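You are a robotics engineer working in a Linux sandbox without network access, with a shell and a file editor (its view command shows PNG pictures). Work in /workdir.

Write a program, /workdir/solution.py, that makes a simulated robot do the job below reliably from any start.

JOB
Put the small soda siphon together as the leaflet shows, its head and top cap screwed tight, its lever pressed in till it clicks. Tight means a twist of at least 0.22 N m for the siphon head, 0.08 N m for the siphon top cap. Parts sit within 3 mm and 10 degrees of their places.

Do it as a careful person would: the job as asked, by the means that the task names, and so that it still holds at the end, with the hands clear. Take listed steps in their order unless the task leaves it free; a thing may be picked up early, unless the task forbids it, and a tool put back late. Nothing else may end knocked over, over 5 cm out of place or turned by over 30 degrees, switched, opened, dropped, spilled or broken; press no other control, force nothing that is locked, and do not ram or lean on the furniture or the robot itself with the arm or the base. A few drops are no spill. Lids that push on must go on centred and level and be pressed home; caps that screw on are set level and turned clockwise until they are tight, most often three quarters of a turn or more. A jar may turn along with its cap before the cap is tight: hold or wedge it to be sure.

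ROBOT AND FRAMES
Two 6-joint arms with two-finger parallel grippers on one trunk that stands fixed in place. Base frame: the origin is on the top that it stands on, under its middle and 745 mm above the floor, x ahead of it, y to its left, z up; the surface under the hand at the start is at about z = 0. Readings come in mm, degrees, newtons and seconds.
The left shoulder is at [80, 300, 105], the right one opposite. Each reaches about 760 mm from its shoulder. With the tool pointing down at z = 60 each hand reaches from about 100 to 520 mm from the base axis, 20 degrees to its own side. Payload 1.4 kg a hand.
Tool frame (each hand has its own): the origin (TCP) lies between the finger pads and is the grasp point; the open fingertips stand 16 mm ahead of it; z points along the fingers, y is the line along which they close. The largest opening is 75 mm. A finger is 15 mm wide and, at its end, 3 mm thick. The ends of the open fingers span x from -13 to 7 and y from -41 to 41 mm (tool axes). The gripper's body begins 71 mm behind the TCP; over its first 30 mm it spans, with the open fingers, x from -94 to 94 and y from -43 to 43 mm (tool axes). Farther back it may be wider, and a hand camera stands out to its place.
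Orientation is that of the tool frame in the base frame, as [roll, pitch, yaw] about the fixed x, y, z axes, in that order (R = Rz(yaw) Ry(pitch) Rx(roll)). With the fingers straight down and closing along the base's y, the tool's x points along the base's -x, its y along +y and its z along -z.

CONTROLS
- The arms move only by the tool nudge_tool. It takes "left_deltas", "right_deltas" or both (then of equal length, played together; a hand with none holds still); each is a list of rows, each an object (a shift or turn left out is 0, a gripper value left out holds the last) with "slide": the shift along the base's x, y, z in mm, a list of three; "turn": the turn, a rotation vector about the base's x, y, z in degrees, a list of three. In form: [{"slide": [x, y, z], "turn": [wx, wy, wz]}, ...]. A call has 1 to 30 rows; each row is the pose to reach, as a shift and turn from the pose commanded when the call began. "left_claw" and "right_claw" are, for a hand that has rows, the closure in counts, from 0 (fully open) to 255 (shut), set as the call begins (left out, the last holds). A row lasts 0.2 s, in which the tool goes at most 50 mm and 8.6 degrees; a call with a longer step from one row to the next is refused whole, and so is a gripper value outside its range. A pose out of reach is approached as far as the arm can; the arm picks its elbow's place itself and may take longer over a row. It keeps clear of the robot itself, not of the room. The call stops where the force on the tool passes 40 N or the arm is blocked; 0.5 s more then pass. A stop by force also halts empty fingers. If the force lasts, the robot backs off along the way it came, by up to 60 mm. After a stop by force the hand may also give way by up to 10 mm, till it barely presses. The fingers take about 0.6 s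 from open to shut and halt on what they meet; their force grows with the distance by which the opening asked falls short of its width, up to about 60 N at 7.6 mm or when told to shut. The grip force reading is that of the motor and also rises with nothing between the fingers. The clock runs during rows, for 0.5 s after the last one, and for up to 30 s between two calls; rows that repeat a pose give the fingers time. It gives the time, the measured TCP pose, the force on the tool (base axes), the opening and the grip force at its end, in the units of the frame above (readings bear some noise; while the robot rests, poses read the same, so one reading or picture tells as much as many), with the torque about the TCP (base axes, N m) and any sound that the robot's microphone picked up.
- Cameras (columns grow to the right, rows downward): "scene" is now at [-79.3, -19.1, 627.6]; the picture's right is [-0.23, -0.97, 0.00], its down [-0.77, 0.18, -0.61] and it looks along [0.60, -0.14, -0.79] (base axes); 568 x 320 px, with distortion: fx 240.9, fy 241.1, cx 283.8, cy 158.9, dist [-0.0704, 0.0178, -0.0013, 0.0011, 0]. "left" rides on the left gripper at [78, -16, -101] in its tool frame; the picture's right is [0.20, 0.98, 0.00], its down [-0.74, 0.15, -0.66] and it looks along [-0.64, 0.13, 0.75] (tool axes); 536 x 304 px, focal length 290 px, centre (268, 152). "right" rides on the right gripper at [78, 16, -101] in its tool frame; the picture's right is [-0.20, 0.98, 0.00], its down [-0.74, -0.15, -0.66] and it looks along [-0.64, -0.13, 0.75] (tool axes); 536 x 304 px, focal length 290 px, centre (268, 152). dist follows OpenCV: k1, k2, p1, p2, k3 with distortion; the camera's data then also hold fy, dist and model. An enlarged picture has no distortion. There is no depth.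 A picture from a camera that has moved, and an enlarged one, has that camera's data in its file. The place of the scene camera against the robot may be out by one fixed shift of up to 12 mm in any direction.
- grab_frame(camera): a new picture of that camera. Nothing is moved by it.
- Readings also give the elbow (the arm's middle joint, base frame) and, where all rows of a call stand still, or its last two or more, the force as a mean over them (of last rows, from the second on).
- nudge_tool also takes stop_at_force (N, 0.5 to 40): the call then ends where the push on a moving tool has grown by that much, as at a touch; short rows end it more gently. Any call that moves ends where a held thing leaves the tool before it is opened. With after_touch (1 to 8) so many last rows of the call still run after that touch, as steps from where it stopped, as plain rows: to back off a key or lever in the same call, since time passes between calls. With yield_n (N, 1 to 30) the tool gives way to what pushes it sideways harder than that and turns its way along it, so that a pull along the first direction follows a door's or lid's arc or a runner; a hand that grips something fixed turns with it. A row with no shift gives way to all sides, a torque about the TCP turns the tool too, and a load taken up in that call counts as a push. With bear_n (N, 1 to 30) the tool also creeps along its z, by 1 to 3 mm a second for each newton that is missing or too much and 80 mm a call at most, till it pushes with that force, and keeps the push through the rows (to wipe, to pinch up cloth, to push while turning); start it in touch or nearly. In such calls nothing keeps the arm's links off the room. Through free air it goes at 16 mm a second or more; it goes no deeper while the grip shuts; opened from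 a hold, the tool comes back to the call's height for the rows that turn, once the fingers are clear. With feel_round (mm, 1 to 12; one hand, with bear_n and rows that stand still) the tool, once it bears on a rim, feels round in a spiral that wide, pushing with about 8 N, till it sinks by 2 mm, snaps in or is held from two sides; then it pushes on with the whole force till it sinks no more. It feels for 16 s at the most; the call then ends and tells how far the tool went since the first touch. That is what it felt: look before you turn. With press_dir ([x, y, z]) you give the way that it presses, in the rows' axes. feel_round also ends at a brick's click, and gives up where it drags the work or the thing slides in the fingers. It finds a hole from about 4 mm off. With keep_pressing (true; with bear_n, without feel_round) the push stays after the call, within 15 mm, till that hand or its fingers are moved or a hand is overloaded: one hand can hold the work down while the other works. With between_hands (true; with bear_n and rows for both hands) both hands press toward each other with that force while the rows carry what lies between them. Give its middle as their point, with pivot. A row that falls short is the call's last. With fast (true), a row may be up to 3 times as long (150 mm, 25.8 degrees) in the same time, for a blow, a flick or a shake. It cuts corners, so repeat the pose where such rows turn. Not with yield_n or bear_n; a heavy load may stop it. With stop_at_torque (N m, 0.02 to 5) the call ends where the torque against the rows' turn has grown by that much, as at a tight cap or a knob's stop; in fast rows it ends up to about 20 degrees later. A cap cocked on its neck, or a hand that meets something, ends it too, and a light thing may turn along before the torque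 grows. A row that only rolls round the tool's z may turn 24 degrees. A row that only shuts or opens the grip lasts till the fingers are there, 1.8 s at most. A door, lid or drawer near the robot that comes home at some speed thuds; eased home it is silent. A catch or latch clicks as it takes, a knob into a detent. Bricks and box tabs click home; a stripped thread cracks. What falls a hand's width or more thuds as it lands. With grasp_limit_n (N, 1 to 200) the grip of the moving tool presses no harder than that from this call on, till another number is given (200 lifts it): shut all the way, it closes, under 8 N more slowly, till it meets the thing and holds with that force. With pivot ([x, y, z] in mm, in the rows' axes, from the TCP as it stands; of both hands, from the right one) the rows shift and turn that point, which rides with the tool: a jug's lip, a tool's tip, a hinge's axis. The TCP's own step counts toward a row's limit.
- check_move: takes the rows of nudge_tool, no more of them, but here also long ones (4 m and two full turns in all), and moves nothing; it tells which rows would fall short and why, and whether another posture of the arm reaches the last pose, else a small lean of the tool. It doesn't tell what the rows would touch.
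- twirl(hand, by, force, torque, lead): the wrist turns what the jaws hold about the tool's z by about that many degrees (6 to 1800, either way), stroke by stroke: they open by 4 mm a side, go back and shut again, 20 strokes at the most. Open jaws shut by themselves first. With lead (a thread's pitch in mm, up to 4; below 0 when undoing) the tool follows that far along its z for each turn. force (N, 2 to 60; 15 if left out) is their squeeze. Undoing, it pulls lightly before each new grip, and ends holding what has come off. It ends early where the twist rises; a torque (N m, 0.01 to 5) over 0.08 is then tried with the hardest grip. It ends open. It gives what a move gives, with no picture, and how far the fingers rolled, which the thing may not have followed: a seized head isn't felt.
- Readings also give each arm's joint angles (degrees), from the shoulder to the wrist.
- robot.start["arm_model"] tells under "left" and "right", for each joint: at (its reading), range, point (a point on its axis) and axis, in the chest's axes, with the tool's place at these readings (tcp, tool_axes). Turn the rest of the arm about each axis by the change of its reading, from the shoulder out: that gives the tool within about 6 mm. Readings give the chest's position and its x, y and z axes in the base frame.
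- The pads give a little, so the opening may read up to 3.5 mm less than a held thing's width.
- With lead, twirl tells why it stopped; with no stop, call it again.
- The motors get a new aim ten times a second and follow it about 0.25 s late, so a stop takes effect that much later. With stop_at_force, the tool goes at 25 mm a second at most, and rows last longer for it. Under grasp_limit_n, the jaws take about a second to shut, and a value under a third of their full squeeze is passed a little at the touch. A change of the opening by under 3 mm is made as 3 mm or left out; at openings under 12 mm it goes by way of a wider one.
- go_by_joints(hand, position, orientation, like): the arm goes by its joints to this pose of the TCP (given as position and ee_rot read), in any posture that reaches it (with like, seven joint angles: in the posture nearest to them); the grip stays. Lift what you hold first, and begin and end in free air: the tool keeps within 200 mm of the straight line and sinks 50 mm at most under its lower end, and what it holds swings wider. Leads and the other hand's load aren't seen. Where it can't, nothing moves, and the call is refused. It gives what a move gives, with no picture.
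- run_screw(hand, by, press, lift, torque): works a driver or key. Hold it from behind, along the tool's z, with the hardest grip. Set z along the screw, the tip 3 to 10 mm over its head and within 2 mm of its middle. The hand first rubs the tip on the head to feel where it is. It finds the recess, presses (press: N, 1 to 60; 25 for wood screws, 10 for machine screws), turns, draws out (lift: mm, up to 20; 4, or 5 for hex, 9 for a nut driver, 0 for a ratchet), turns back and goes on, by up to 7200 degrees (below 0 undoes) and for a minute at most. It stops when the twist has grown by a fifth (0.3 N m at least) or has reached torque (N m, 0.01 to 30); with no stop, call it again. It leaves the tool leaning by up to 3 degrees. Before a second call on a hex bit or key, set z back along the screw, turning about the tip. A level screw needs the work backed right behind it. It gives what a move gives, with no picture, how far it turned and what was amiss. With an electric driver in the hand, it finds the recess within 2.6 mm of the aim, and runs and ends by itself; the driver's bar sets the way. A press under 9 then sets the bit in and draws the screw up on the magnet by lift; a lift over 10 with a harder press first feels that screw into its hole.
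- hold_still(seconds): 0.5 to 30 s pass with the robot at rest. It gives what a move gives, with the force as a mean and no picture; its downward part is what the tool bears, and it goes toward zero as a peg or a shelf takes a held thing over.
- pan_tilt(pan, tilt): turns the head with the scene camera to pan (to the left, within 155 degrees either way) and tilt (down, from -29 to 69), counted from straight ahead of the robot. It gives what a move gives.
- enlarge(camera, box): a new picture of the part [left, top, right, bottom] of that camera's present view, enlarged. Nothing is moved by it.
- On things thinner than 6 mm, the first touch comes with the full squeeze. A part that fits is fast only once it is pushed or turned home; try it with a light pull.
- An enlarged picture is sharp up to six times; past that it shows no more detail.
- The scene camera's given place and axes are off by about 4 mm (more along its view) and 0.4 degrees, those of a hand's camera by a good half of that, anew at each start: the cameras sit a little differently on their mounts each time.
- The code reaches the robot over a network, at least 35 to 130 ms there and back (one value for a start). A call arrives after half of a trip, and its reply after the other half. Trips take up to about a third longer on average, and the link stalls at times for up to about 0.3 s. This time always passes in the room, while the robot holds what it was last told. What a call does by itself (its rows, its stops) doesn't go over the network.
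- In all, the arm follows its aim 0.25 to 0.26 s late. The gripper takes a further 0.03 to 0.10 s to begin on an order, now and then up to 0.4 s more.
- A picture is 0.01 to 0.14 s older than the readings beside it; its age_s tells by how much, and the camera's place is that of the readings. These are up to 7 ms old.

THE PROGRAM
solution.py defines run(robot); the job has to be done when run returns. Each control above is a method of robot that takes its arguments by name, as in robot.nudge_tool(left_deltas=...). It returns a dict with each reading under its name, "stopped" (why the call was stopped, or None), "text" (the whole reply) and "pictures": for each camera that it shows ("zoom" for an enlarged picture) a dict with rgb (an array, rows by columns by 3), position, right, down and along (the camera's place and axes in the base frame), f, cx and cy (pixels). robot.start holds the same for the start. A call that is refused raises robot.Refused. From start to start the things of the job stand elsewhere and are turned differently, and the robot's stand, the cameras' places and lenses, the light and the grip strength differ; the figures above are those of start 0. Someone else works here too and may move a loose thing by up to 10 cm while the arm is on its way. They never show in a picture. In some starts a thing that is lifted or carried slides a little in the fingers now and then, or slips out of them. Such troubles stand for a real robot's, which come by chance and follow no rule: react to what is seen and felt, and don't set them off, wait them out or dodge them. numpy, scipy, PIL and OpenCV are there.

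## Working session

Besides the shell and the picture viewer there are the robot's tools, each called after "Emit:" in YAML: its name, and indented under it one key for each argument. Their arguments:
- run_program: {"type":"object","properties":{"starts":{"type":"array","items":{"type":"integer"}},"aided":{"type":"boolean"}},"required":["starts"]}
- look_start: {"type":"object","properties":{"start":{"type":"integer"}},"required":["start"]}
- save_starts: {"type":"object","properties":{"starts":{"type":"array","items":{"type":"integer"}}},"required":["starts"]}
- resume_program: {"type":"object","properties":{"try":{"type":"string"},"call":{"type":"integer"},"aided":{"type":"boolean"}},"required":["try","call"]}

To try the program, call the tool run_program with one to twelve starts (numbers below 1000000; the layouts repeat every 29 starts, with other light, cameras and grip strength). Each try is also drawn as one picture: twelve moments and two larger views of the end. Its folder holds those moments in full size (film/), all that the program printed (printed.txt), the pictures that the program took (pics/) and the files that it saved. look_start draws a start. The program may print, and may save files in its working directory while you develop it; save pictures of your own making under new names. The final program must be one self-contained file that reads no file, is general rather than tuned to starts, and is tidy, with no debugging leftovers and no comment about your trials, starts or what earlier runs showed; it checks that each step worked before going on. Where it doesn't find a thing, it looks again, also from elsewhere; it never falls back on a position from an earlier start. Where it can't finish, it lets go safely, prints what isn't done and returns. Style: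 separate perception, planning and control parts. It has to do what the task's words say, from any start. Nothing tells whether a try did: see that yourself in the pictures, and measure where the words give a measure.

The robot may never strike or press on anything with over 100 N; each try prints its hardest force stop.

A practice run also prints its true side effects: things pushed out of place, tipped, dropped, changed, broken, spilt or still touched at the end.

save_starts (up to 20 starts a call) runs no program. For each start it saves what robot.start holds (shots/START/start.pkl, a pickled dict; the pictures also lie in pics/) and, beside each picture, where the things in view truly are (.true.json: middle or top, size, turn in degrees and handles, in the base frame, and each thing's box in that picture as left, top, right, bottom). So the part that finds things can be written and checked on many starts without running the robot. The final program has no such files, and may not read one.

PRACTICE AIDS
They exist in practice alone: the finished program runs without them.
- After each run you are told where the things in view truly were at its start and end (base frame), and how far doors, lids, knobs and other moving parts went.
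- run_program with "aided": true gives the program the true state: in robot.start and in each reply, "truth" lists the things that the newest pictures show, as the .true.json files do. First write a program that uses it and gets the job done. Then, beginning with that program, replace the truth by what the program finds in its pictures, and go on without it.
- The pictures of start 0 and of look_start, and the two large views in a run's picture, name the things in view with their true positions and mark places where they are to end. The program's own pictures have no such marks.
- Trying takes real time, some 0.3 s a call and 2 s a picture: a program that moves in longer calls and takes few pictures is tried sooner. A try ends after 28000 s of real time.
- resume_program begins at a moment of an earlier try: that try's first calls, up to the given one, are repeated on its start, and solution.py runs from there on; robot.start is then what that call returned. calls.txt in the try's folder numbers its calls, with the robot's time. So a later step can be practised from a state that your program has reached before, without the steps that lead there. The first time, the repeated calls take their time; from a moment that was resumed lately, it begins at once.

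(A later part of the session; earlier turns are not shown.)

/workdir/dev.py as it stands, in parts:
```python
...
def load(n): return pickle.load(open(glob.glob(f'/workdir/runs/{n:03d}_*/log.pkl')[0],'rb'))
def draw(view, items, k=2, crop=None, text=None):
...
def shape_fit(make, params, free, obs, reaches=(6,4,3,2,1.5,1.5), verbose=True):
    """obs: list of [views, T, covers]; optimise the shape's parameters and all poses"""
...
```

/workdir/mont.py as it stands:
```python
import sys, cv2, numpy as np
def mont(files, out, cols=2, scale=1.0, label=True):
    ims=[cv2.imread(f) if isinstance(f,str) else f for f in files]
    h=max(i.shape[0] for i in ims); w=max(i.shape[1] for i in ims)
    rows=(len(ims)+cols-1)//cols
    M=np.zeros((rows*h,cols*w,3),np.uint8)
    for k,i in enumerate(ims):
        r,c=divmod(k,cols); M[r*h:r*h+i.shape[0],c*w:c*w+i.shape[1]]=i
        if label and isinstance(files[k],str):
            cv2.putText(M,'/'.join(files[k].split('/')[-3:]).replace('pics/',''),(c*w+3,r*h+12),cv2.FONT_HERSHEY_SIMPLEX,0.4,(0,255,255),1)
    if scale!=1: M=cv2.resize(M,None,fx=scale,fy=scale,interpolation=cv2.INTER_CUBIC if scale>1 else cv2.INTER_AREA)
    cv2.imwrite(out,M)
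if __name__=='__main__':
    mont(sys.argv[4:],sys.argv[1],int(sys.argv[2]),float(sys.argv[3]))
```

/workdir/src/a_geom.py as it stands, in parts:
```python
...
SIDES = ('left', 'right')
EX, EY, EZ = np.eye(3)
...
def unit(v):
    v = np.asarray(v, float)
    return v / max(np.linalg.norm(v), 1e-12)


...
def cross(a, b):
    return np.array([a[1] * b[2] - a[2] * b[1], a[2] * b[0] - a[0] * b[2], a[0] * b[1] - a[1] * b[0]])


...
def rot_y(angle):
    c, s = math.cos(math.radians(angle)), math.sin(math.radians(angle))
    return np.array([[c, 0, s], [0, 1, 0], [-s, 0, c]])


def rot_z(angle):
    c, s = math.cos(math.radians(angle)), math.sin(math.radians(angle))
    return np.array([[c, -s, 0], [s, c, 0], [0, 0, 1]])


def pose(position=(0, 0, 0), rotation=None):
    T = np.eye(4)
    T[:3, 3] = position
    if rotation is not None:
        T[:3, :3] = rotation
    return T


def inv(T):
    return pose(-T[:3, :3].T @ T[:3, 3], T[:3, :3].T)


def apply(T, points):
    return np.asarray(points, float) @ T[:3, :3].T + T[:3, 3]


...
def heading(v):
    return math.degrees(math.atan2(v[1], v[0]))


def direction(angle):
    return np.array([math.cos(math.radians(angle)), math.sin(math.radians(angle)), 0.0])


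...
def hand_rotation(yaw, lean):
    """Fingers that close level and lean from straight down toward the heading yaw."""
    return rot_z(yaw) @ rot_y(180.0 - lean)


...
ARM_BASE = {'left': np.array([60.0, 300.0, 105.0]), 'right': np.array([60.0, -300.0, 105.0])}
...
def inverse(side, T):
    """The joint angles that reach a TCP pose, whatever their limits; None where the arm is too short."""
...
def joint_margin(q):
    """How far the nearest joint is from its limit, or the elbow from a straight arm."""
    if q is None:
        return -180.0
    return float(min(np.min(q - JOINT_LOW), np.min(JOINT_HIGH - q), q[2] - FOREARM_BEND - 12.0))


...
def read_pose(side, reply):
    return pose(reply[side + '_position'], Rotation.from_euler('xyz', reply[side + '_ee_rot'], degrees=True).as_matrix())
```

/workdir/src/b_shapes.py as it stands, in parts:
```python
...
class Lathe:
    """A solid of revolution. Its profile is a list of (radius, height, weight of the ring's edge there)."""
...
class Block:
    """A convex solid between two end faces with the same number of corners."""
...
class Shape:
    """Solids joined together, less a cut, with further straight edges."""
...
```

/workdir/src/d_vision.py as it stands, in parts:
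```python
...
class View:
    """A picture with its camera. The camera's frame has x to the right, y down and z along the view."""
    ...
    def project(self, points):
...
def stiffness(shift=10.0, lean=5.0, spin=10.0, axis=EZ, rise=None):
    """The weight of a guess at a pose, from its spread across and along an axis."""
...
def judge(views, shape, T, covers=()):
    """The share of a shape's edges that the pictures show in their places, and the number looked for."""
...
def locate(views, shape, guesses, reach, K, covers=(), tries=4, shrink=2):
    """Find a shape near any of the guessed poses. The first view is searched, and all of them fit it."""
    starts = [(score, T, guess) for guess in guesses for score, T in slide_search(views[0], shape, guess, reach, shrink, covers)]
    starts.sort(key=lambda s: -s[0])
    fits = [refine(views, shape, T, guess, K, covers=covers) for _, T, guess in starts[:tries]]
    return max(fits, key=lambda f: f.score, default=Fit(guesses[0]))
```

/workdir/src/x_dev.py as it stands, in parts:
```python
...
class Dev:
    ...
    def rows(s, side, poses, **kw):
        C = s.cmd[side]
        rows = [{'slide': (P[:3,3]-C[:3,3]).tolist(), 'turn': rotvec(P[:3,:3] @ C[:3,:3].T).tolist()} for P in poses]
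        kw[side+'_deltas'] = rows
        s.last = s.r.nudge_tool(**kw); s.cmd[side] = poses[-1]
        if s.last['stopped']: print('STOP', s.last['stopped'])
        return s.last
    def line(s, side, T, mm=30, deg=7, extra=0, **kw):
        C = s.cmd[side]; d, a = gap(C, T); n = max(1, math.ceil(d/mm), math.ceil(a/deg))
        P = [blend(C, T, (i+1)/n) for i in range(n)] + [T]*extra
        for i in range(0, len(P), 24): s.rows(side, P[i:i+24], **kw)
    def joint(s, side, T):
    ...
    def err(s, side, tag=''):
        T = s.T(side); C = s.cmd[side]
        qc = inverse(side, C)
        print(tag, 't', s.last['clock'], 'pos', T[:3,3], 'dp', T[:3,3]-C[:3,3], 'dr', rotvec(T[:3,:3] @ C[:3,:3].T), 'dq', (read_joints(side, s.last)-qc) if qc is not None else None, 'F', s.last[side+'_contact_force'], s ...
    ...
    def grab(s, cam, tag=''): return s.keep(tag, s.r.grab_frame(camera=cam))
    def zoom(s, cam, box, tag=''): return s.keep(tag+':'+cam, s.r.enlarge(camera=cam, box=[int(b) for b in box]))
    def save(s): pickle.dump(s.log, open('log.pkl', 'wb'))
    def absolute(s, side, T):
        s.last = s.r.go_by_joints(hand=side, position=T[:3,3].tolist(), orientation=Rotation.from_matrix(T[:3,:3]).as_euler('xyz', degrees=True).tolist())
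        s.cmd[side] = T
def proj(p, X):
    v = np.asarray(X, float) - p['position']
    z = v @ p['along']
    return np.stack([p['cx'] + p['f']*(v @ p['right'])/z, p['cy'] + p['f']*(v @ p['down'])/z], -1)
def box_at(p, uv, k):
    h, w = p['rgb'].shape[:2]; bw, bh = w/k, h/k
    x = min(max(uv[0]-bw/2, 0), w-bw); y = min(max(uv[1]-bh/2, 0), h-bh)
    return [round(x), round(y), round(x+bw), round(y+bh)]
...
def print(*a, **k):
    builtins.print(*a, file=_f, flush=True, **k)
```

View /workdir/tmp/a.png

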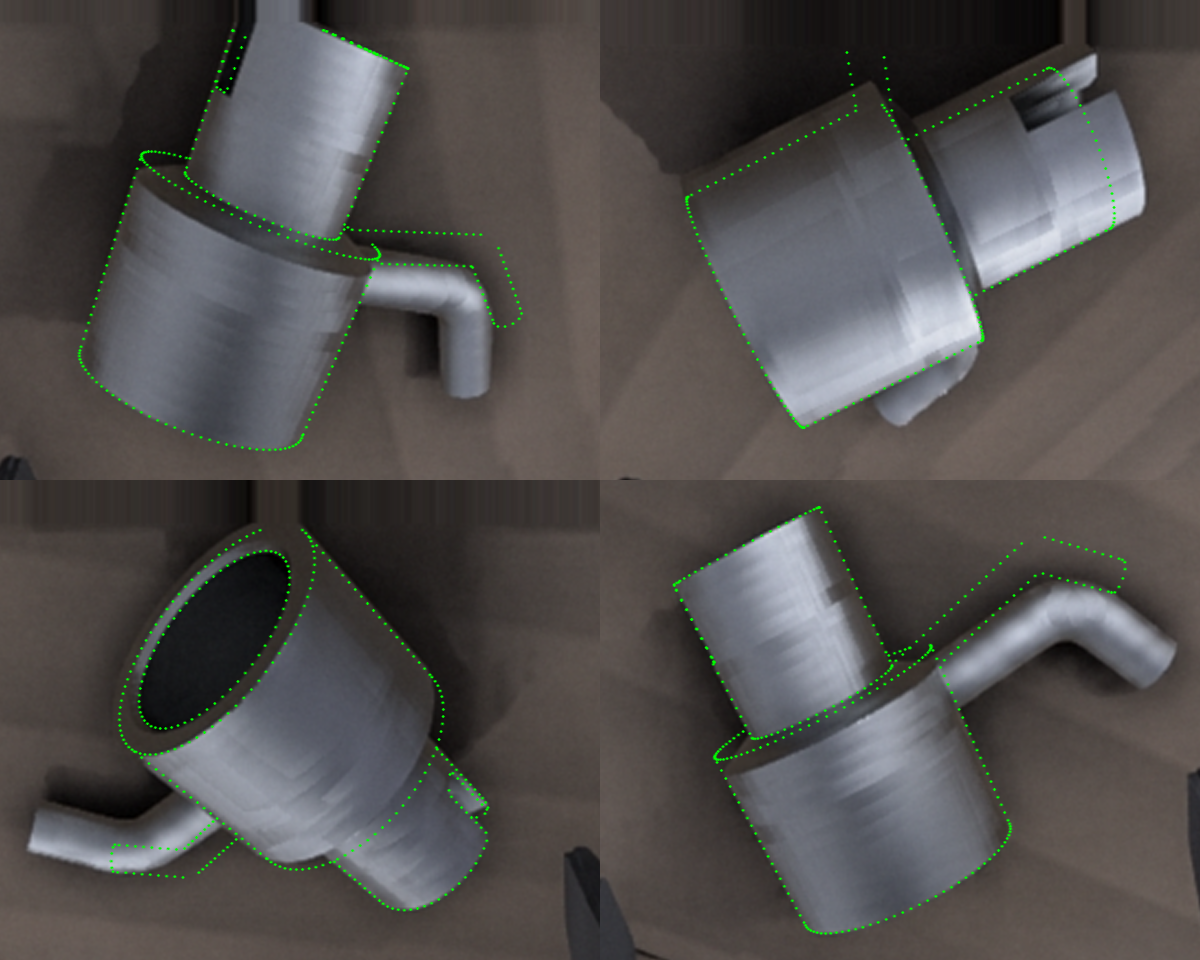

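```bash
cd /workdir; cat > m2.py <<'EOF'
exec(open('dev.py').read())
import inspect
L=load(5)
def V(tag): return [View(l['pic']) for l in L if l['tag'].startswith(tag+':')]
def defaults(f): return {k:v.default for k,v in inspect.signature(f).parameters.items()}
def head(R=20,h1=30,hs=33,ri=15.5,rc=17,rt=13,h=59,rb=8,sw=3,sz=46,x0=14,z0=24,x1=43,z1=29,x2=56,z2=17,rs=4):
    body=Lathe([(0,25,0),(ri,25,0),(ri,1.5,1),(rc,0,.7),(R,0,1),(R,h1,1),(rt,hs,.7),(rt,h,1),(rb,h,1),(rb,28,0),(0,28,0)])
    xo=-math.sqrt(rt**2-sw**2); xi=-math.sqrt(rb**2-sw**2)
    lines=[[(xo,s*sw,sz),(xo,s*sw,h)] for s in (-1,1)]+[[(xo,s*sw,h),(xi,s*sw,h)] for s in (-1,1)]+[[(xo,-sw,sz),(xo,sw,sz)]]
    return Shape([body,rod((x0,0,z0),(x1,0,z1),rs),rod((x1,0,z1),(x2,0,z2),rs,1)],(5,0,30),box(-20,-4,-sw,sw,sz,70),lines)
ims=[]
P=defaults(head)
obs=[]
G=[]
for yaw in range(134,150,5):
    for roll in (15,25):
        R=rot_z(yaw)@rot_y(104)@rot_z(-90+roll)
        G.append(pose(np.array([396,-135,13])-R@(19.5,0,29.5),R))
for v in V('head'):
    f=locate([v],head(),G,25,stiffness(15,8,15),tries=6); obs.append([[v],f.T]); print('%.2f'%f.score,f.count,f.T[:3,2],f.T[:3,0])
P=shape_fit(head,P,['h1','hs','ri','rc','rt','h','sw','sz','z0','x1','z1','x2','z2','rs'],obs,reaches=(10,8,6,4,3,2,1.5))
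for (v,),T in obs:
    print(apply(T,(19.5,0,29.5)),T[:3,2],T[:3,0],judge([v],head(**P),T)); ims.append(draw(v,[(head(**P),T)],1.8,(500,400)))
def lever(r=7,ri=3.2,z0=0,z1=4,nw=2.2,n0=0,n1=4,xa=21,xb=60,wa=6,wb=7,ha=8,hb=14,la=0,lb=0):
    return Shape([Lathe([(ri,z0,0),(r,z0,1),(r,z1,1),(ri,z1,1)]),box(6,xa+1,-nw,nw,n0,n1),
       Block([(xa,-wa,la),(xa,wa,la),(xa,wa,ha),(xa,-wa,ha)],[(xb,-wb,lb),(xb,wb,lb),(xb,wb,hb),(xb,-wb,hb)])],(26,0,5))
P=defaults(lever); obs=[]
G=[pose(np.array([205,-140,0])-rot_z(y)@(26.5,0,0),rot_z(y)) for y in (-46,-41,-36)]
for v in V('lever'):
    f=locate([v],lever(),G,25,stiffness(15,3,15),tries=6); obs.append([[v],f.T]); print('%.2f'%f.score,f.count,f.T[:3,2],f.T[:3,0])
P=shape_fit(lever,P,['r','ri','z0','z1','nw','n0','n1','xa','wa','wb','ha','hb','la'],obs,reaches=(8,6,4,3,2,1.5))
for (v,),T in obs:
    print(apply(T,(26.5,0,7)),T[:3,2],T[:3,0],judge([v],lever(**P),T)); ims.append(draw(v,[(lever(**P),T)],2.4,(500,400)))
def bottle(R=33,hb=135,r1=28,h1=146,rn=14.5,hn=163,rr=15,b0=172,b1=183,rt=13.5,ri=9.5):
    return Shape([Lathe([(0,0,0),(R,0,.3),(R,hb,0),(r1,h1,0),(rn,hn,0),(rn,b0,0),(rr,b0,1),(rr,b1,1),(rt,185,.3),(ri,185,.5),(ri,160,0),(0,160,0)])],(0,0,178))
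P=defaults(bottle); obs=[]
for v in V('bottle'):
    f=locate([v],bottle(),[pose((331,67,0))],25,stiffness(15,3,15),tries=6); obs.append([[v],f.T]); print('%.2f'%f.score,f.count,f.T[:3,2],f.T[:3,0])
P=shape_fit(bottle,P,['hb','r1','rn','hn','b0','rt','ri'],obs,reaches=(8,6,4,3,2,1.5))
for (v,),T in obs:
    print(apply(T,(0,0,185)),T[:3,2],judge([v],bottle(**P),T)); ims.append(draw(v,[(bottle(**P),T)],1.5,(500,400)))
mont(ims,'tmp/a.png',3)
EOF
python3 m2.py
```

```text
0.69 256.09999999999997 [-0.74  0.61 -0.27] [ 0.67  0.69 -0.28]
0.80 210.39999999999998 [-0.75  0.61 -0.25] [ 0.66  0.68 -0.31]
0.62 289.9 [-0.75  0.61 -0.24] [ 0.64  0.6  -0.48]
0.67 237.09999999999997 [-0.75  0.61 -0.26] [ 0.66  0.69 -0.29]
h1=30.12(0.03) hs=32.98(0.04) ri=15.16(0.05) rc=16.17(0.05) rt=13.08(0.02) h=59.04(0.05) sw=3.29(0.04) sz=46.17(0.07) z0=24.86(0.11) x1=44.09(0.18) z1=28.55(0.10) x2=54.05(0.18) z2=14.45(0.15) rs=3.71(0.03) rms 0.25
[ 398.83 -130.02   13.06] [-0.74  0.61 -0.27] [ 0.67  0.69 -0.28] (0.7368751601570273, 256.09999999999997)
[ 397.24 -131.02   15.99] [-0.75  0.61 -0.25] [ 0.66  0.69 -0.29] (0.8152964081763675, 212.7)
[ 395.18 -135.8     9.54] [-0.75  0.61 -0.25] [ 0.64  0.59 -0.48] (0.7036573841029291, 283.5)
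[ 401.41 -131.29   16.46] [-0.75  0.61 -0.25] [ 0.66  0.74 -0.13] (0.71350356618944, 223.39999999999998)
0.55 167.0 [-0.    0.01  1.  ] [ 0.73 -0.69  0.01]
0.61 153.0 [0.04 0.01 1.  ] [ 0.75 -0.66 -0.03]
0.66 167.0 [-0.02  0.    1.  ] [ 0.73 -0.68  0.02]
r=7.30(0.03) ri=3.15(0.05) z0=-0.89(0.38) z1=3.55(0.37) nw=2.67(0.03) n0=-0.85(0.30) n1=3.68(0.30) xa=20.38(0.05) wa=6.69(0.04) wb=6.62(0.04) ha=8.13(0.26) hb=14.01(0.15) la=-0.40(0.29) rms 0.26
[ 201.7  -130.49    6.39] [-0.06 -0.03  1.  ] [ 0.72 -0.69  0.03] (0.7653129876198971, 162.0)
[ 202.99 -128.31   14.91] [ 0.06 -0.02  1.  ] [ 0.74 -0.67 -0.05] (0.6757917612193479, 157.0)
[ 203.81 -128.88   11.9 ] [-0.   -0.05  1.  ] [ 0.75 -0.66 -0.03] (0.8113979659503376, 171.0)
0.60 227.1 [-0.02 -0.06  1.  ] [1.   0.03 0.02]
0.44 231.0 [ 0.   -0.04  1.  ] [ 1.    0.05 -0.  ]
hb=136.00(0.77) r1=28.82(0.22) rn=14.56(0.02) hn=160.14(0.27) b0=171.36(0.03) rt=13.76(0.04) ri=10.13(0.03) rms 0.27
[330.38  72.76 190.83] [ 0.01 -0.04  1.  ] (0.6489526263869784, 209.39999999999998)
[332.38  71.94 197.86] [-0.   -0.05  1.  ] (0.6414309956147763, 227.89999999999998)
```

View /workdir/tmp/a.png

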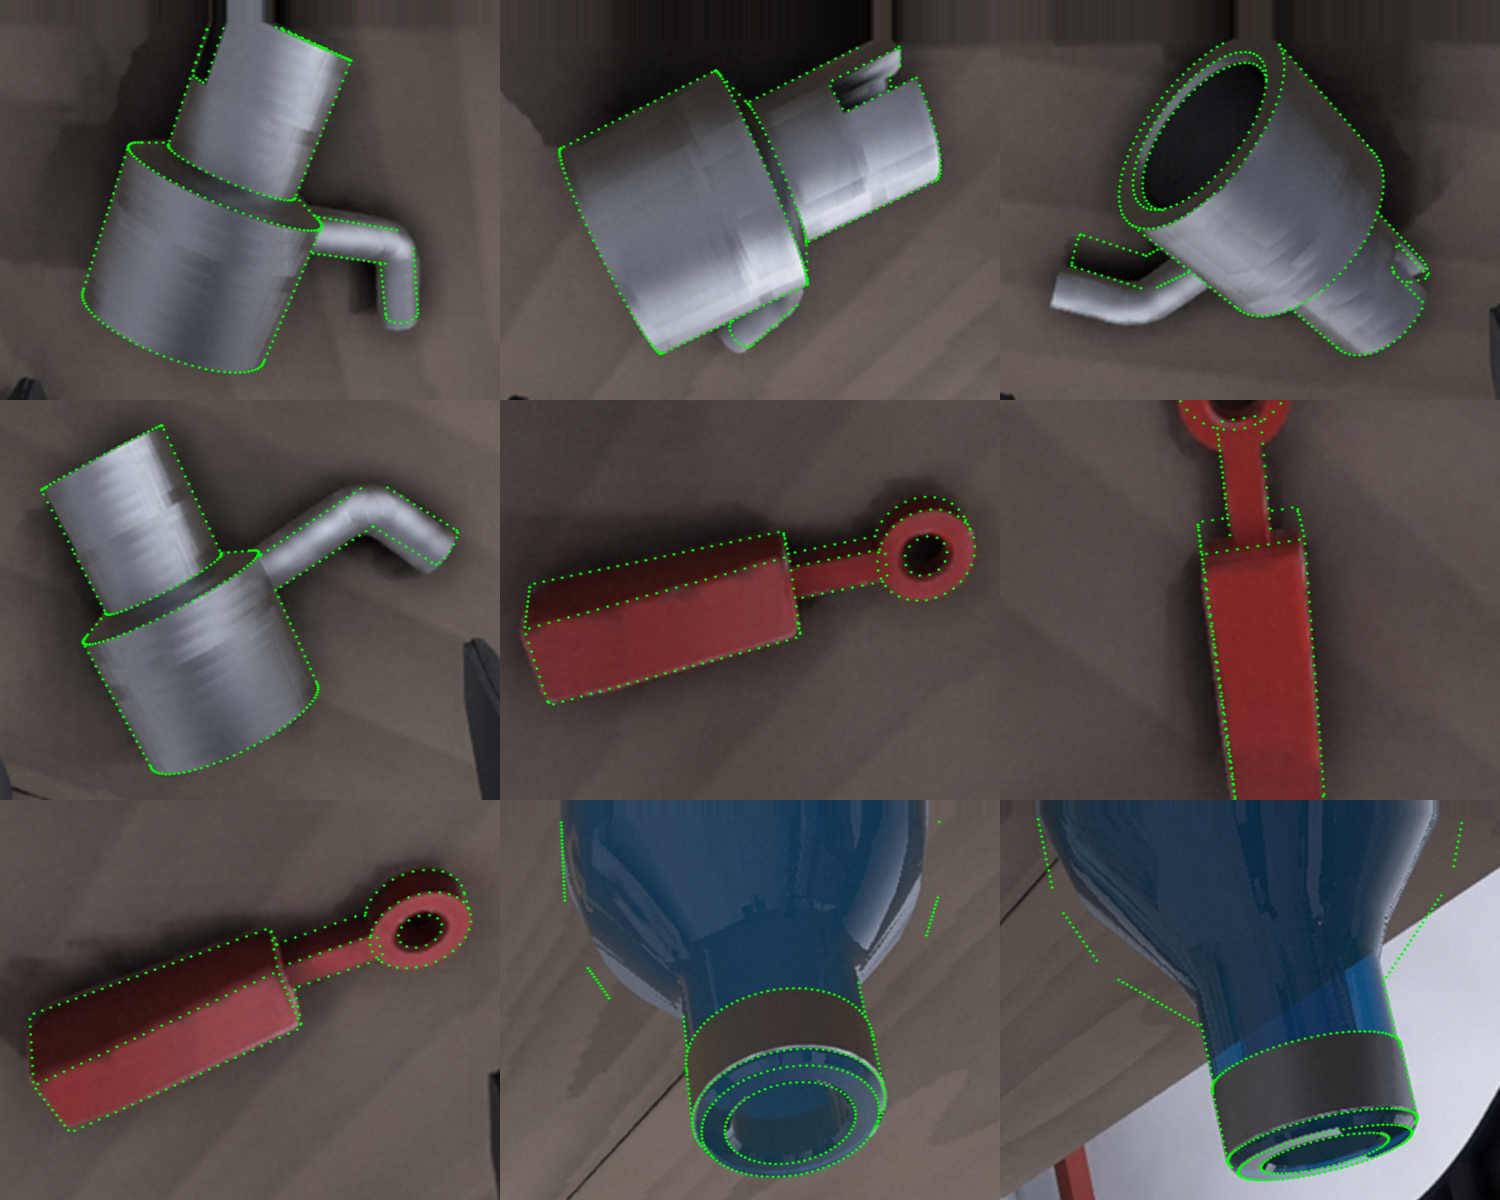

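```bash
cd /workdir; cat > exp.py <<'EOF'
def run(robot):
    d = Dev(robot)
    d.absolute('right',pose((330,-300,200),hand_rotation(0,25)))
    d.last=robot.pan_tilt(pan=-8, tilt=40)
    p=d.grab('scene','s')
    d.zoom('scene',box_at(p,proj(p,(478,-17,93)),3.5),'bottle')
    d.zoom('scene',box_at(p,proj(p,(478,-17,165)),6),'bottle')
    d.zoom('scene',box_at(p,proj(p,(407,160,100)),3.5),'stand')
    # bottle from the side
    for z,lean,back in ((170,50,130),(130,40,150)):
        X=np.array([478,-17,z]); R=hand_rotation(heading(X-ARM_BASE['right']),lean)
        d.joint('right',pose(X-direction(heading(X-ARM_BASE['right']))*back+EZ*20,R))
        p=d.grab('right','bottle'); d.zoom('right',box_at(p,proj(p,X),1.5),'bottleside')
    X=np.array([250,-30,330.]); eye=d.log[0]['pic']['position']; v=unit(X-eye)
    z=unit(EY-v*(v@EY))
    for name,x in (('A',cross(v,z)),('A',-cross(v,z)),('B',v),('B',-v)):
        T=pose(X,np.array([x,cross(z,x),z]).T)
        q=inverse('right',T); print(name,q)
        if joint_margin(q)<2: continue
        d.joint('right',T); d.line('right',T,extra=1); d.err('right')
        p=d.grab('scene','grip'+name)
        d.zoom('scene',box_at(p,proj(p,X-z*110),2),'grip'+name)
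        d.zoom('scene',box_at(p,proj(p,X-z*30),5),'grip'+name)
    T=pose((350,-250,330),hand_rotation(10,65)); d.joint('right',T)
    for c in (0,100,170,230,255):
        d.rows('right',[T],right_claw=c); d.err('right',f'claw {c}')
        d.grab('right',f'own{c}'); d.zoom('right',[134,50,402,202],f'own{c}')
    d.save()
EOF
cat src/a_geom.py src/x_dev.py exp.py > solution.py
```

```text
(no output)
```

Emit:
run_program:
  starts: [15]

```text
start 15: the program ran to its end; ended at 22 s after 38 calls; force stops 0; side effects: none; picture: runs/006_start15/film.png
truly, at the start (base frame, mm): small siphon bottle middle [478.0, -17.0, 93.0], turned -20.0 degrees; neck seal middle [219.0, 100.0, 6.0], turned -179.0 degrees; dip tube middle [407.0, 160.0, 100.0], turned -113.0 degrees; valve plunger middle [174.0, -135.0, 19.0], turned 61.0 degrees; siphon head middle [132.0, 83.0, 15.0], turned 166.0 degrees; siphon lever middle [349.0, -91.0, 7.0], turned 28.0 degrees; siphon top cap middle [517.0, -291.0, 14.0], turned -64.0 degrees; tube stand middle [407.0, 160.0, 25.0], turned -113.0 degrees; siphon leaflet middle [599.0, 345.0, 133.0], turned -90.0 degrees; bicarbonate box middle [655.0, -570.0, 85.0], turned -100.0 degrees
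truly, at the end (base frame, mm): small siphon bottle middle [478.0, -17.0, 93.0], turned -20.0 degrees; neck seal middle [219.0, 100.0, 6.0], turned -179.0 degrees; dip tube middle [407.0, 160.0, 100.0], turned -113.0 degrees; valve plunger middle [174.0, -135.0, 19.0], turned 61.0 degrees; siphon head middle [132.0, 83.0, 15.0], turned 166.0 degrees; siphon lever middle [349.0, -91.0, 7.0], turned 28.0 degrees; siphon top cap middle [517.0, -291.0, 14.0], turned -64.0 degrees; tube stand middle [407.0, 160.0, 25.0], turned -113.0 degrees; siphon leaflet middle [599.0, 345.0, 133.0], turned -90.0 degrees
```

```bash
cd /workdir; grep -v joint runs/006*/out.txt | sed 's/dp.*F/F/' | cut -c1-150; python3 - <<'EOF'
exec(open('dev.py').read())
L=load(6)
mont([l['pic']['rgb'][...,::-1] for l in L if l['tag'].startswith('grip') and ':' in l['tag']],'tmp/a.png',2,1.3)
mont([l['pic']['rgb'][...,::-1] for l in L if (l['tag'].startswith(('bottle','stand')) and ':' in l['tag']) or l['tag'] in ('own0','own170','own255','own170:right')],'tmp/b.png',3,1)
EOF
```

```text
A [  33.92  -37.3   142.92  -12.99  -54.53 -137.08]
A [ 25.6  -23.39 122.02  -5.28 -62.84  42.08]
 t 9.5 pos [249.  -29.  328.5] F [-0.8, 0.7, -1.0] [-0.06, -0.03, -0.06] w 75.0 0.1
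B [ 34.32 -35.72 128.14   0.2  -54.13 -47.05]
 t 13.6 pos [250.1 -29.4 331.1] F [-0.2, -0.7, 0.9] [0.0, 0.03, 0.02] w 75.0 0.0
B [ 25.25 -23.06 135.99 -19.54 -63.18 132.04]
claw 0 t 17.8 pos [ 349.7 -249.5  330.2] F [-0.5, 0.7, -1.1] [-0.01, 0.01, 0.03] w 75.0 0.1
claw 100 t 18.9 pos [ 349.8 -250.   330.2] F [-0.2, -0.8, 0.5] [-0.01, 0.01, -0.01] w 45.9 0.1
claw 170 t 20.0 pos [ 349.7 -250.8  330.4] F [1.2, 1.2, 1.5] [-0.02, 0.04, 0.03] w 24.9 0.1
claw 230 t 21.1 pos [ 349.5 -250.4  330.4] F [-0.5, 0.3, 0.6] [-0.02, -0.01, 0.01] w 8.1 0.1
claw 255 t 22.0 pos [ 349.6 -250.4  330.4] F [0.5, 0.1, 0.7] [-0.01, 0.03, 0.0] w 0.0 42.2
```

View /workdir/tmp/a.png

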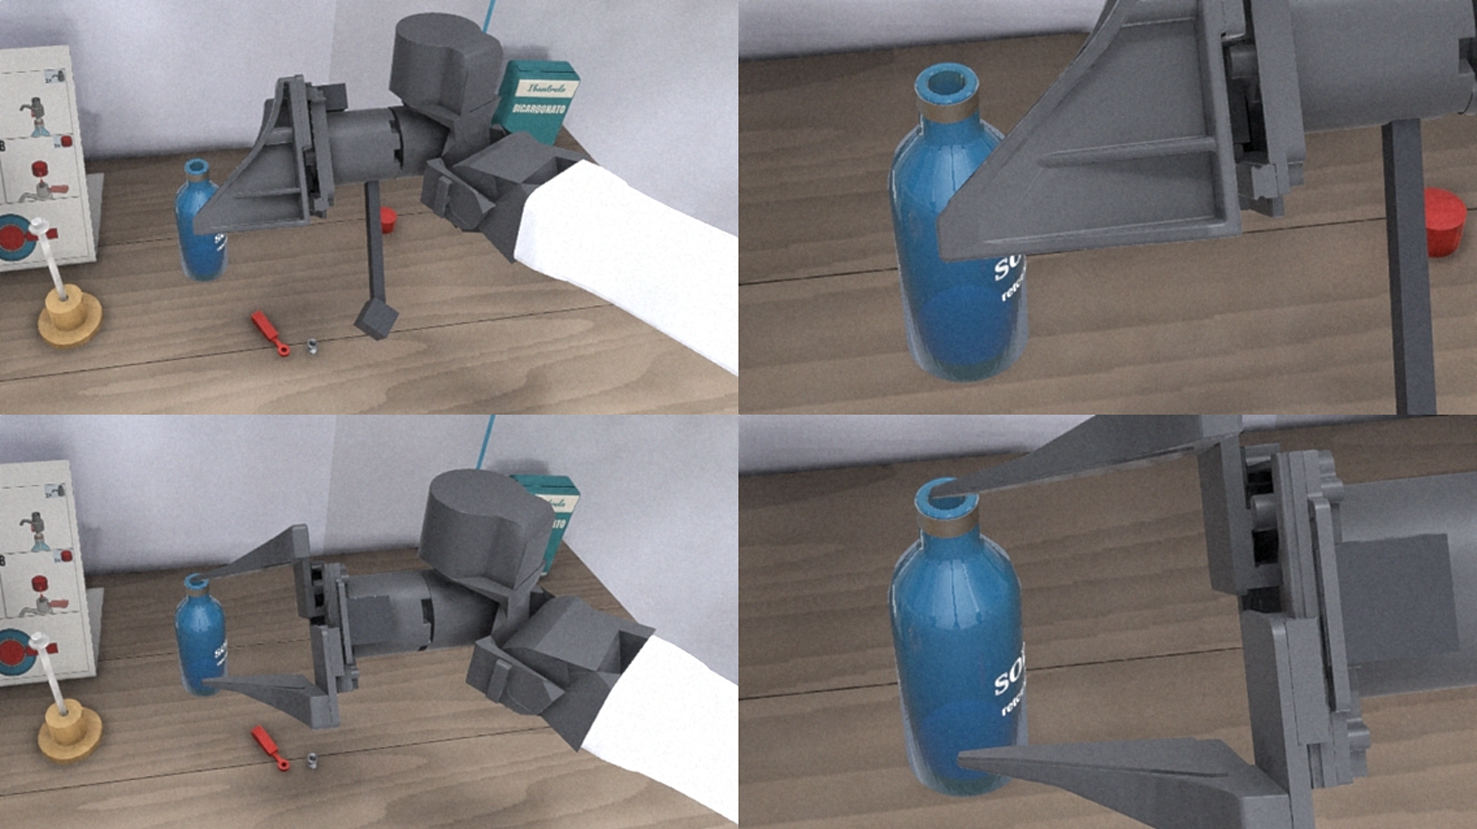

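View /workdir/tmp/b.png

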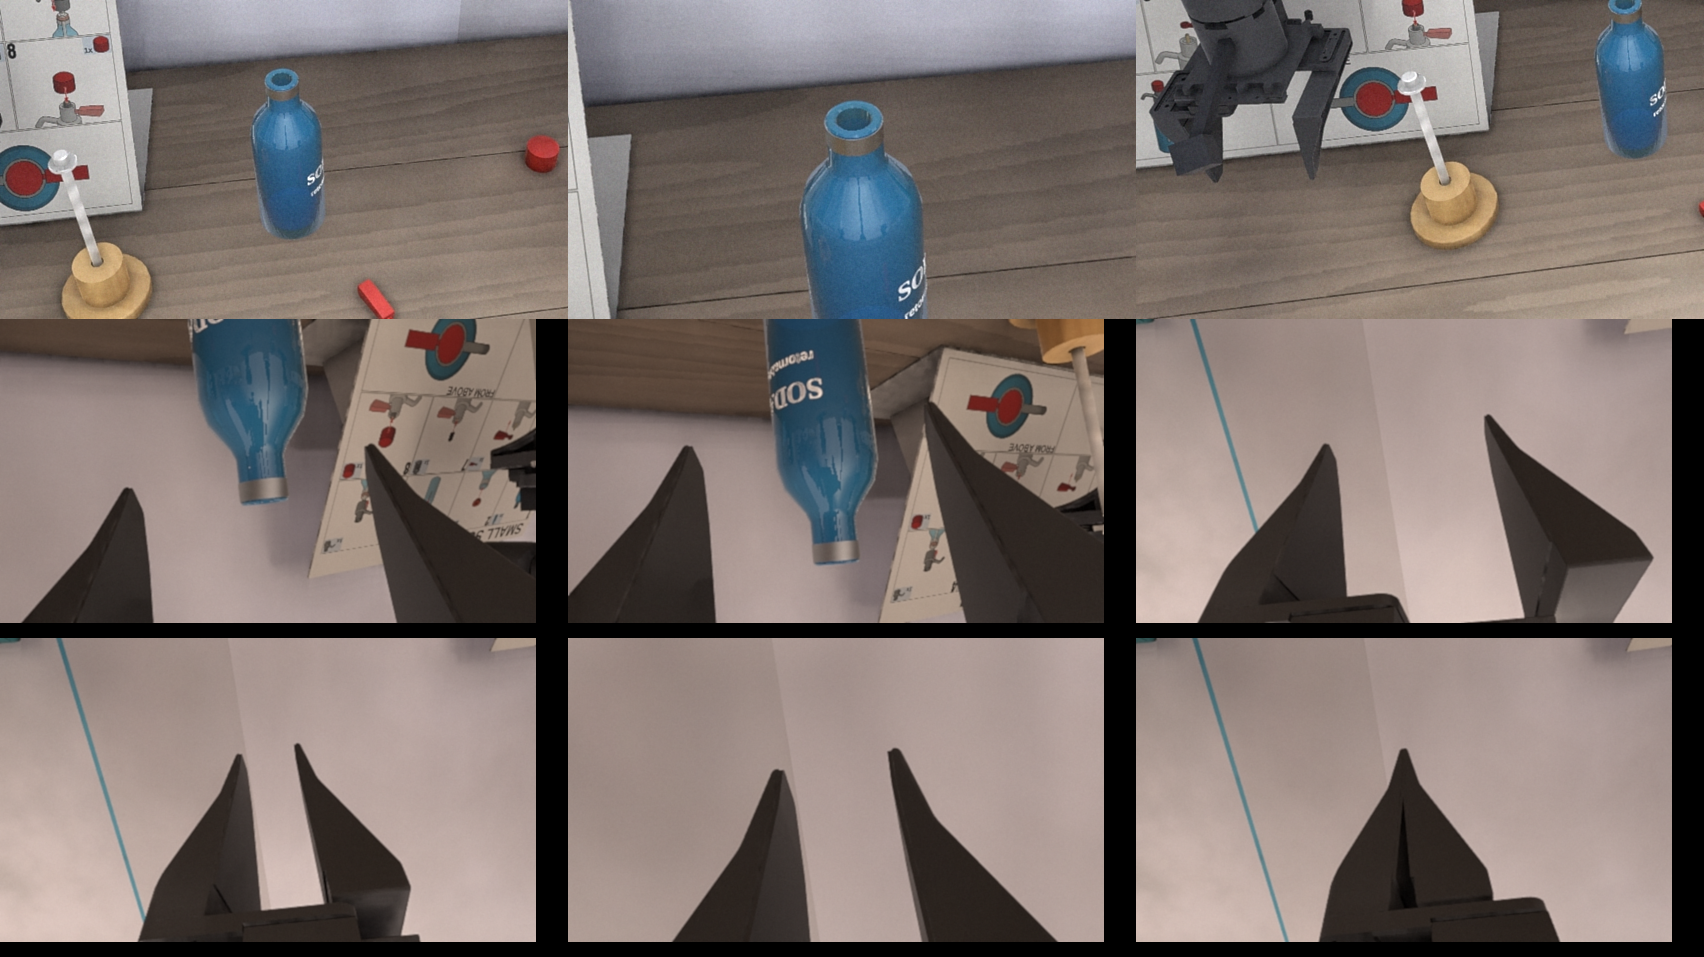

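```bash
cd /workdir; cat > m3.py <<'EOF'
exec(open('dev.py').read())
import inspect
def defaults(f): return {k:v.default for k,v in inspect.signature(f).parameters.items()}
L=load(6)
def V(tag): return [View(l['pic']) for l in L if l['tag'].startswith(tag+':')]
def bottle(R=33,hb=125,r1=30,h1=137,rn=14.5,hn=158,rr=15,b0=171.4,b1=183,rt=13.7,ri=10.1,rf=31,hf=3):
    return Shape([Lathe([(0,0,0),(rf,0,.3),(R,hf,0),(R,hb,0),(r1,h1,0),(rn,hn,0),(rn,b0,0),(rr,b0,1),(rr,b1,1),(rt,185,.3),(ri,185,.5),(ri,160,0),(0,160,0)])],(0,0,178))
P=defaults(bottle); obs=[]; ims=[]
for v in V('bottleside')+V('bottle'):
    f=locate([v],bottle(),[pose((478,-17,0))],25,stiffness(15,3,15),tries=6); obs.append([[v],f.T]); print('%.2f'%f.score,f.count,f.T[:3,2])
P=shape_fit(bottle,P,['hb','r1','h1','rn','hn','rr','b0','b1','rt','ri'],obs,reaches=(5,4,3,2,1.5))
for (v,),T in obs:
    print(apply(T,(0,0,185)),T[:3,2],judge([v],bottle(**P),T)); ims.append(draw(v,[(bottle(**P),T)],2.4,(400,720)))
mont(ims,'tmp/a.png',4)
# gripper views with a tool-frame grid
ims=[]
for l in [l for l in L if l['tag'].startswith('grip') and ':' in l['tag']][1::2]:
    v=View(l['pic']); T=read_pose('right',l['state']); print(apply(inv(T),v.eye))
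    A='A' in l['tag']
    zs=np.arange(-120,35,.2); 
    if A:
        xs=np.arange(-100,30,.2); side=np.sign(apply(inv(T),v.eye)[1]); G=np.stack([xs[:,None]+0*zs,0*xs[:,None]+side*39+0*zs,0*xs[:,None]+zs],-1)
    else:
        xs=np.arange(-65,65,.2); G=np.stack([0*xs[:,None]+7+0*zs,xs[:,None]+0*zs,0*xs[:,None]+zs],-1)
    im=cv2.remap(v.rgb[...,::-1],v.project(apply(T,G)).astype(np.float32),None,cv2.INTER_CUBIC)
    for i in range(0,len(xs),50): cv2.putText(im,'%d'%round(xs[i]),(0,i+4),0,.4,(0,255,255)); im[i,::5]=(0,255,255)
    for i in range(0,len(zs),50): cv2.putText(im,'%d'%round(zs[i]),(i-10,12),0,.4,(0,255,255)); im[::5,i]=(0,255,255)
    ims.append(im)
mont(ims,'tmp/b.png',2)
EOF
python3 m3.py
```

```text
0.54 121.89999999999999 [ 0.04 -0.02  1.  ]
0.56 136.9 [ 0.03 -0.02  1.  ]
0.65 123.39999999999999 [-0.01  0.    1.  ]
0.60 171.89999999999998 [0.04 0.   1.  ]
hb=121.31(0.48) r1=28.80(0.20) h1=137.12(0.37) rn=14.09(0.09) hn=156.61(0.27) rr=14.85(0.06) b0=171.97(0.11) b1=183.48(0.11) rt=14.68(0.12) ri=8.96(0.14) rms 0.28
[481.35 -20.07 188.26] [ 0.03 -0.03  1.  ] (0.6173802140892803, 121.0)
[483.64 -20.98 186.74] [ 0.03 -0.02  1.  ] (0.6487319304413555, 136.2)
[488.56 -18.22 182.11] [-0.  0.  1.] (0.7521196751165953, 116.0)
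[491.29 -17.91 179.98] [-0.    0.01  1.  ] (0.7291145964323501, 166.0)
[ -0.97 447.95  -1.99]
[-446.9     2.79   -0.16]
```

View /workdir/tmp/a.png

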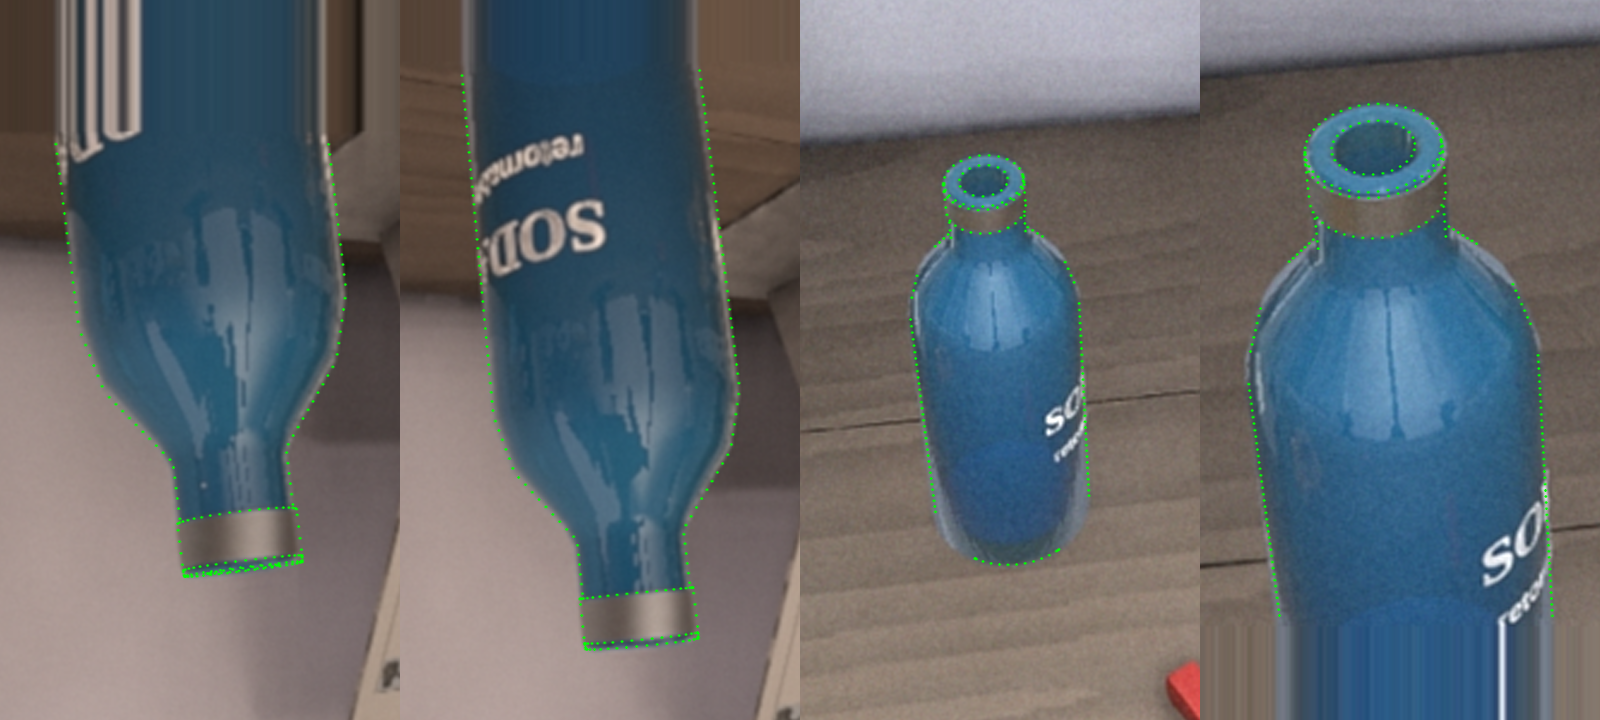

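View /workdir/tmp/b.png

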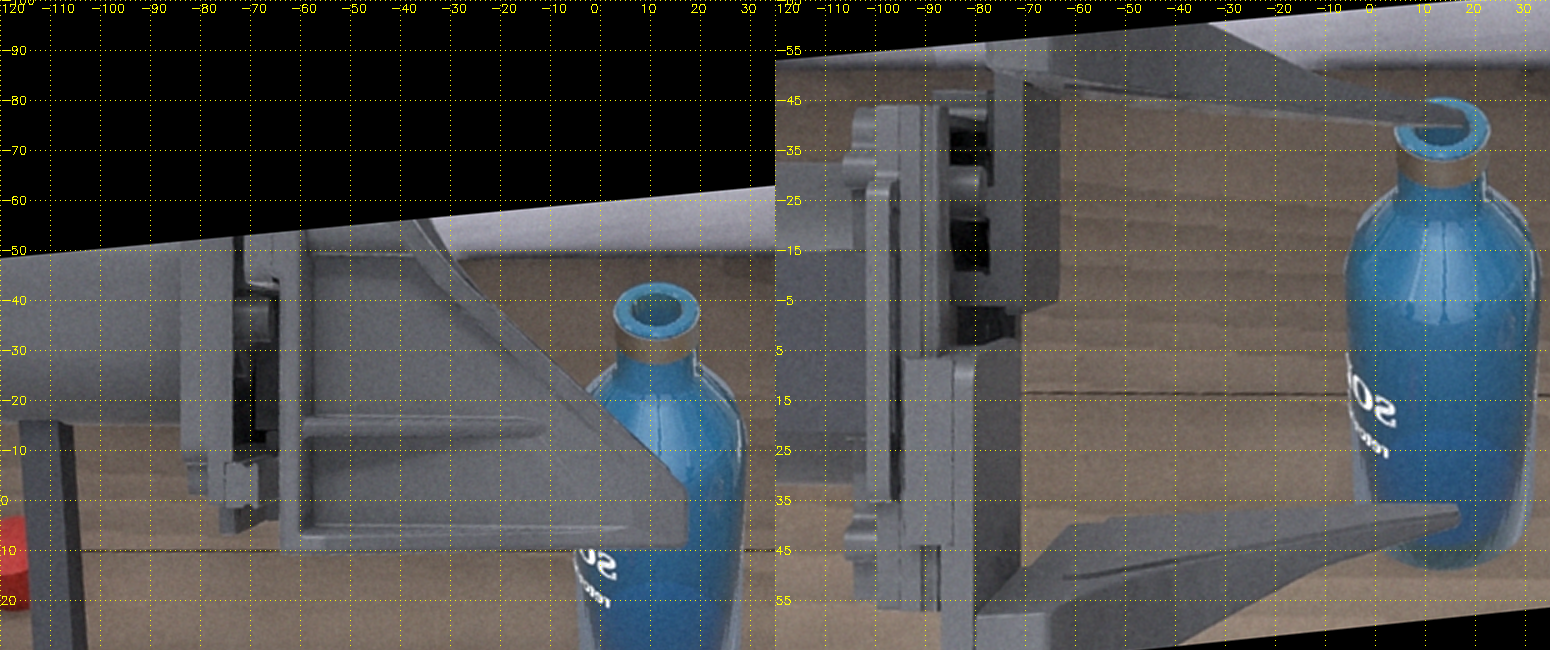

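```bash
cd /workdir; cat > m4.py <<'EOF'
exec(open('dev.py').read())
L=load(6)
def fingers(w,t0=3,xb=-5,xf=7,ym=.8,tm=7.5,zm=-10,xm=-29,ye=2.5,te=24,yf=2.5,xe=-62):
    S=[]
    for s in (-1,1):
        h=w/2
        tip=[(xb,s*h,16),(xf,s*h,16),(xf,s*(h+t0),16),(xb,s*(h+t0),16)]
        mid=[(xm,s*(h+ym),zm),(xf,s*(h+ym),zm),(xf,s*(h+tm),zm),(xm,s*(h+tm),zm)]
        end=[(xe,s*(h+ye),-43),(xf,s*(h+yf),-43),(xf,s*(h+te),-43),(xe,s*(h+te),-43)]
        S+=[Block(tip,mid),Block(mid,end)]
    return Shape(S,(0,0,0))
ims=[]
for l in L:
    if l['tag'] in('own0','own0:right','own100:right','own230:right'):
        v=View(l['pic']);T=read_pose('right',l['state']);w=l['state']['right_grip_width']
        v.rgb=np.clip(255*(v.rgb/255.)**.55,0,255).astype(np.uint8)
        ims.append(draw(v,[(fingers(w),T)],1.5))
mont(ims,'tmp/a.png',2)
ims=[]
for s in range(8):
    st=pickle.load(open(f'shots/{s}/start.pkl','rb'))
    for side in SIDES:
        v=View(st['pictures'][side]);T=read_pose(side,st)
        v.rgb=np.clip(255*(v.rgb/255.)**.6,0,255).astype(np.uint8)
        im=draw(v,[(fingers(75),T)],2)
        x=(330,650) if side=='left' else (340,660)
        ims.append(np.hstack([im[160:330,x[0]:x[0]+100],im[160:330,x[1]:x[1]+100]]))
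mont(ims,'tmp/b.png',8)
EOF
python3 m4.py
```

```text
(no output)
```

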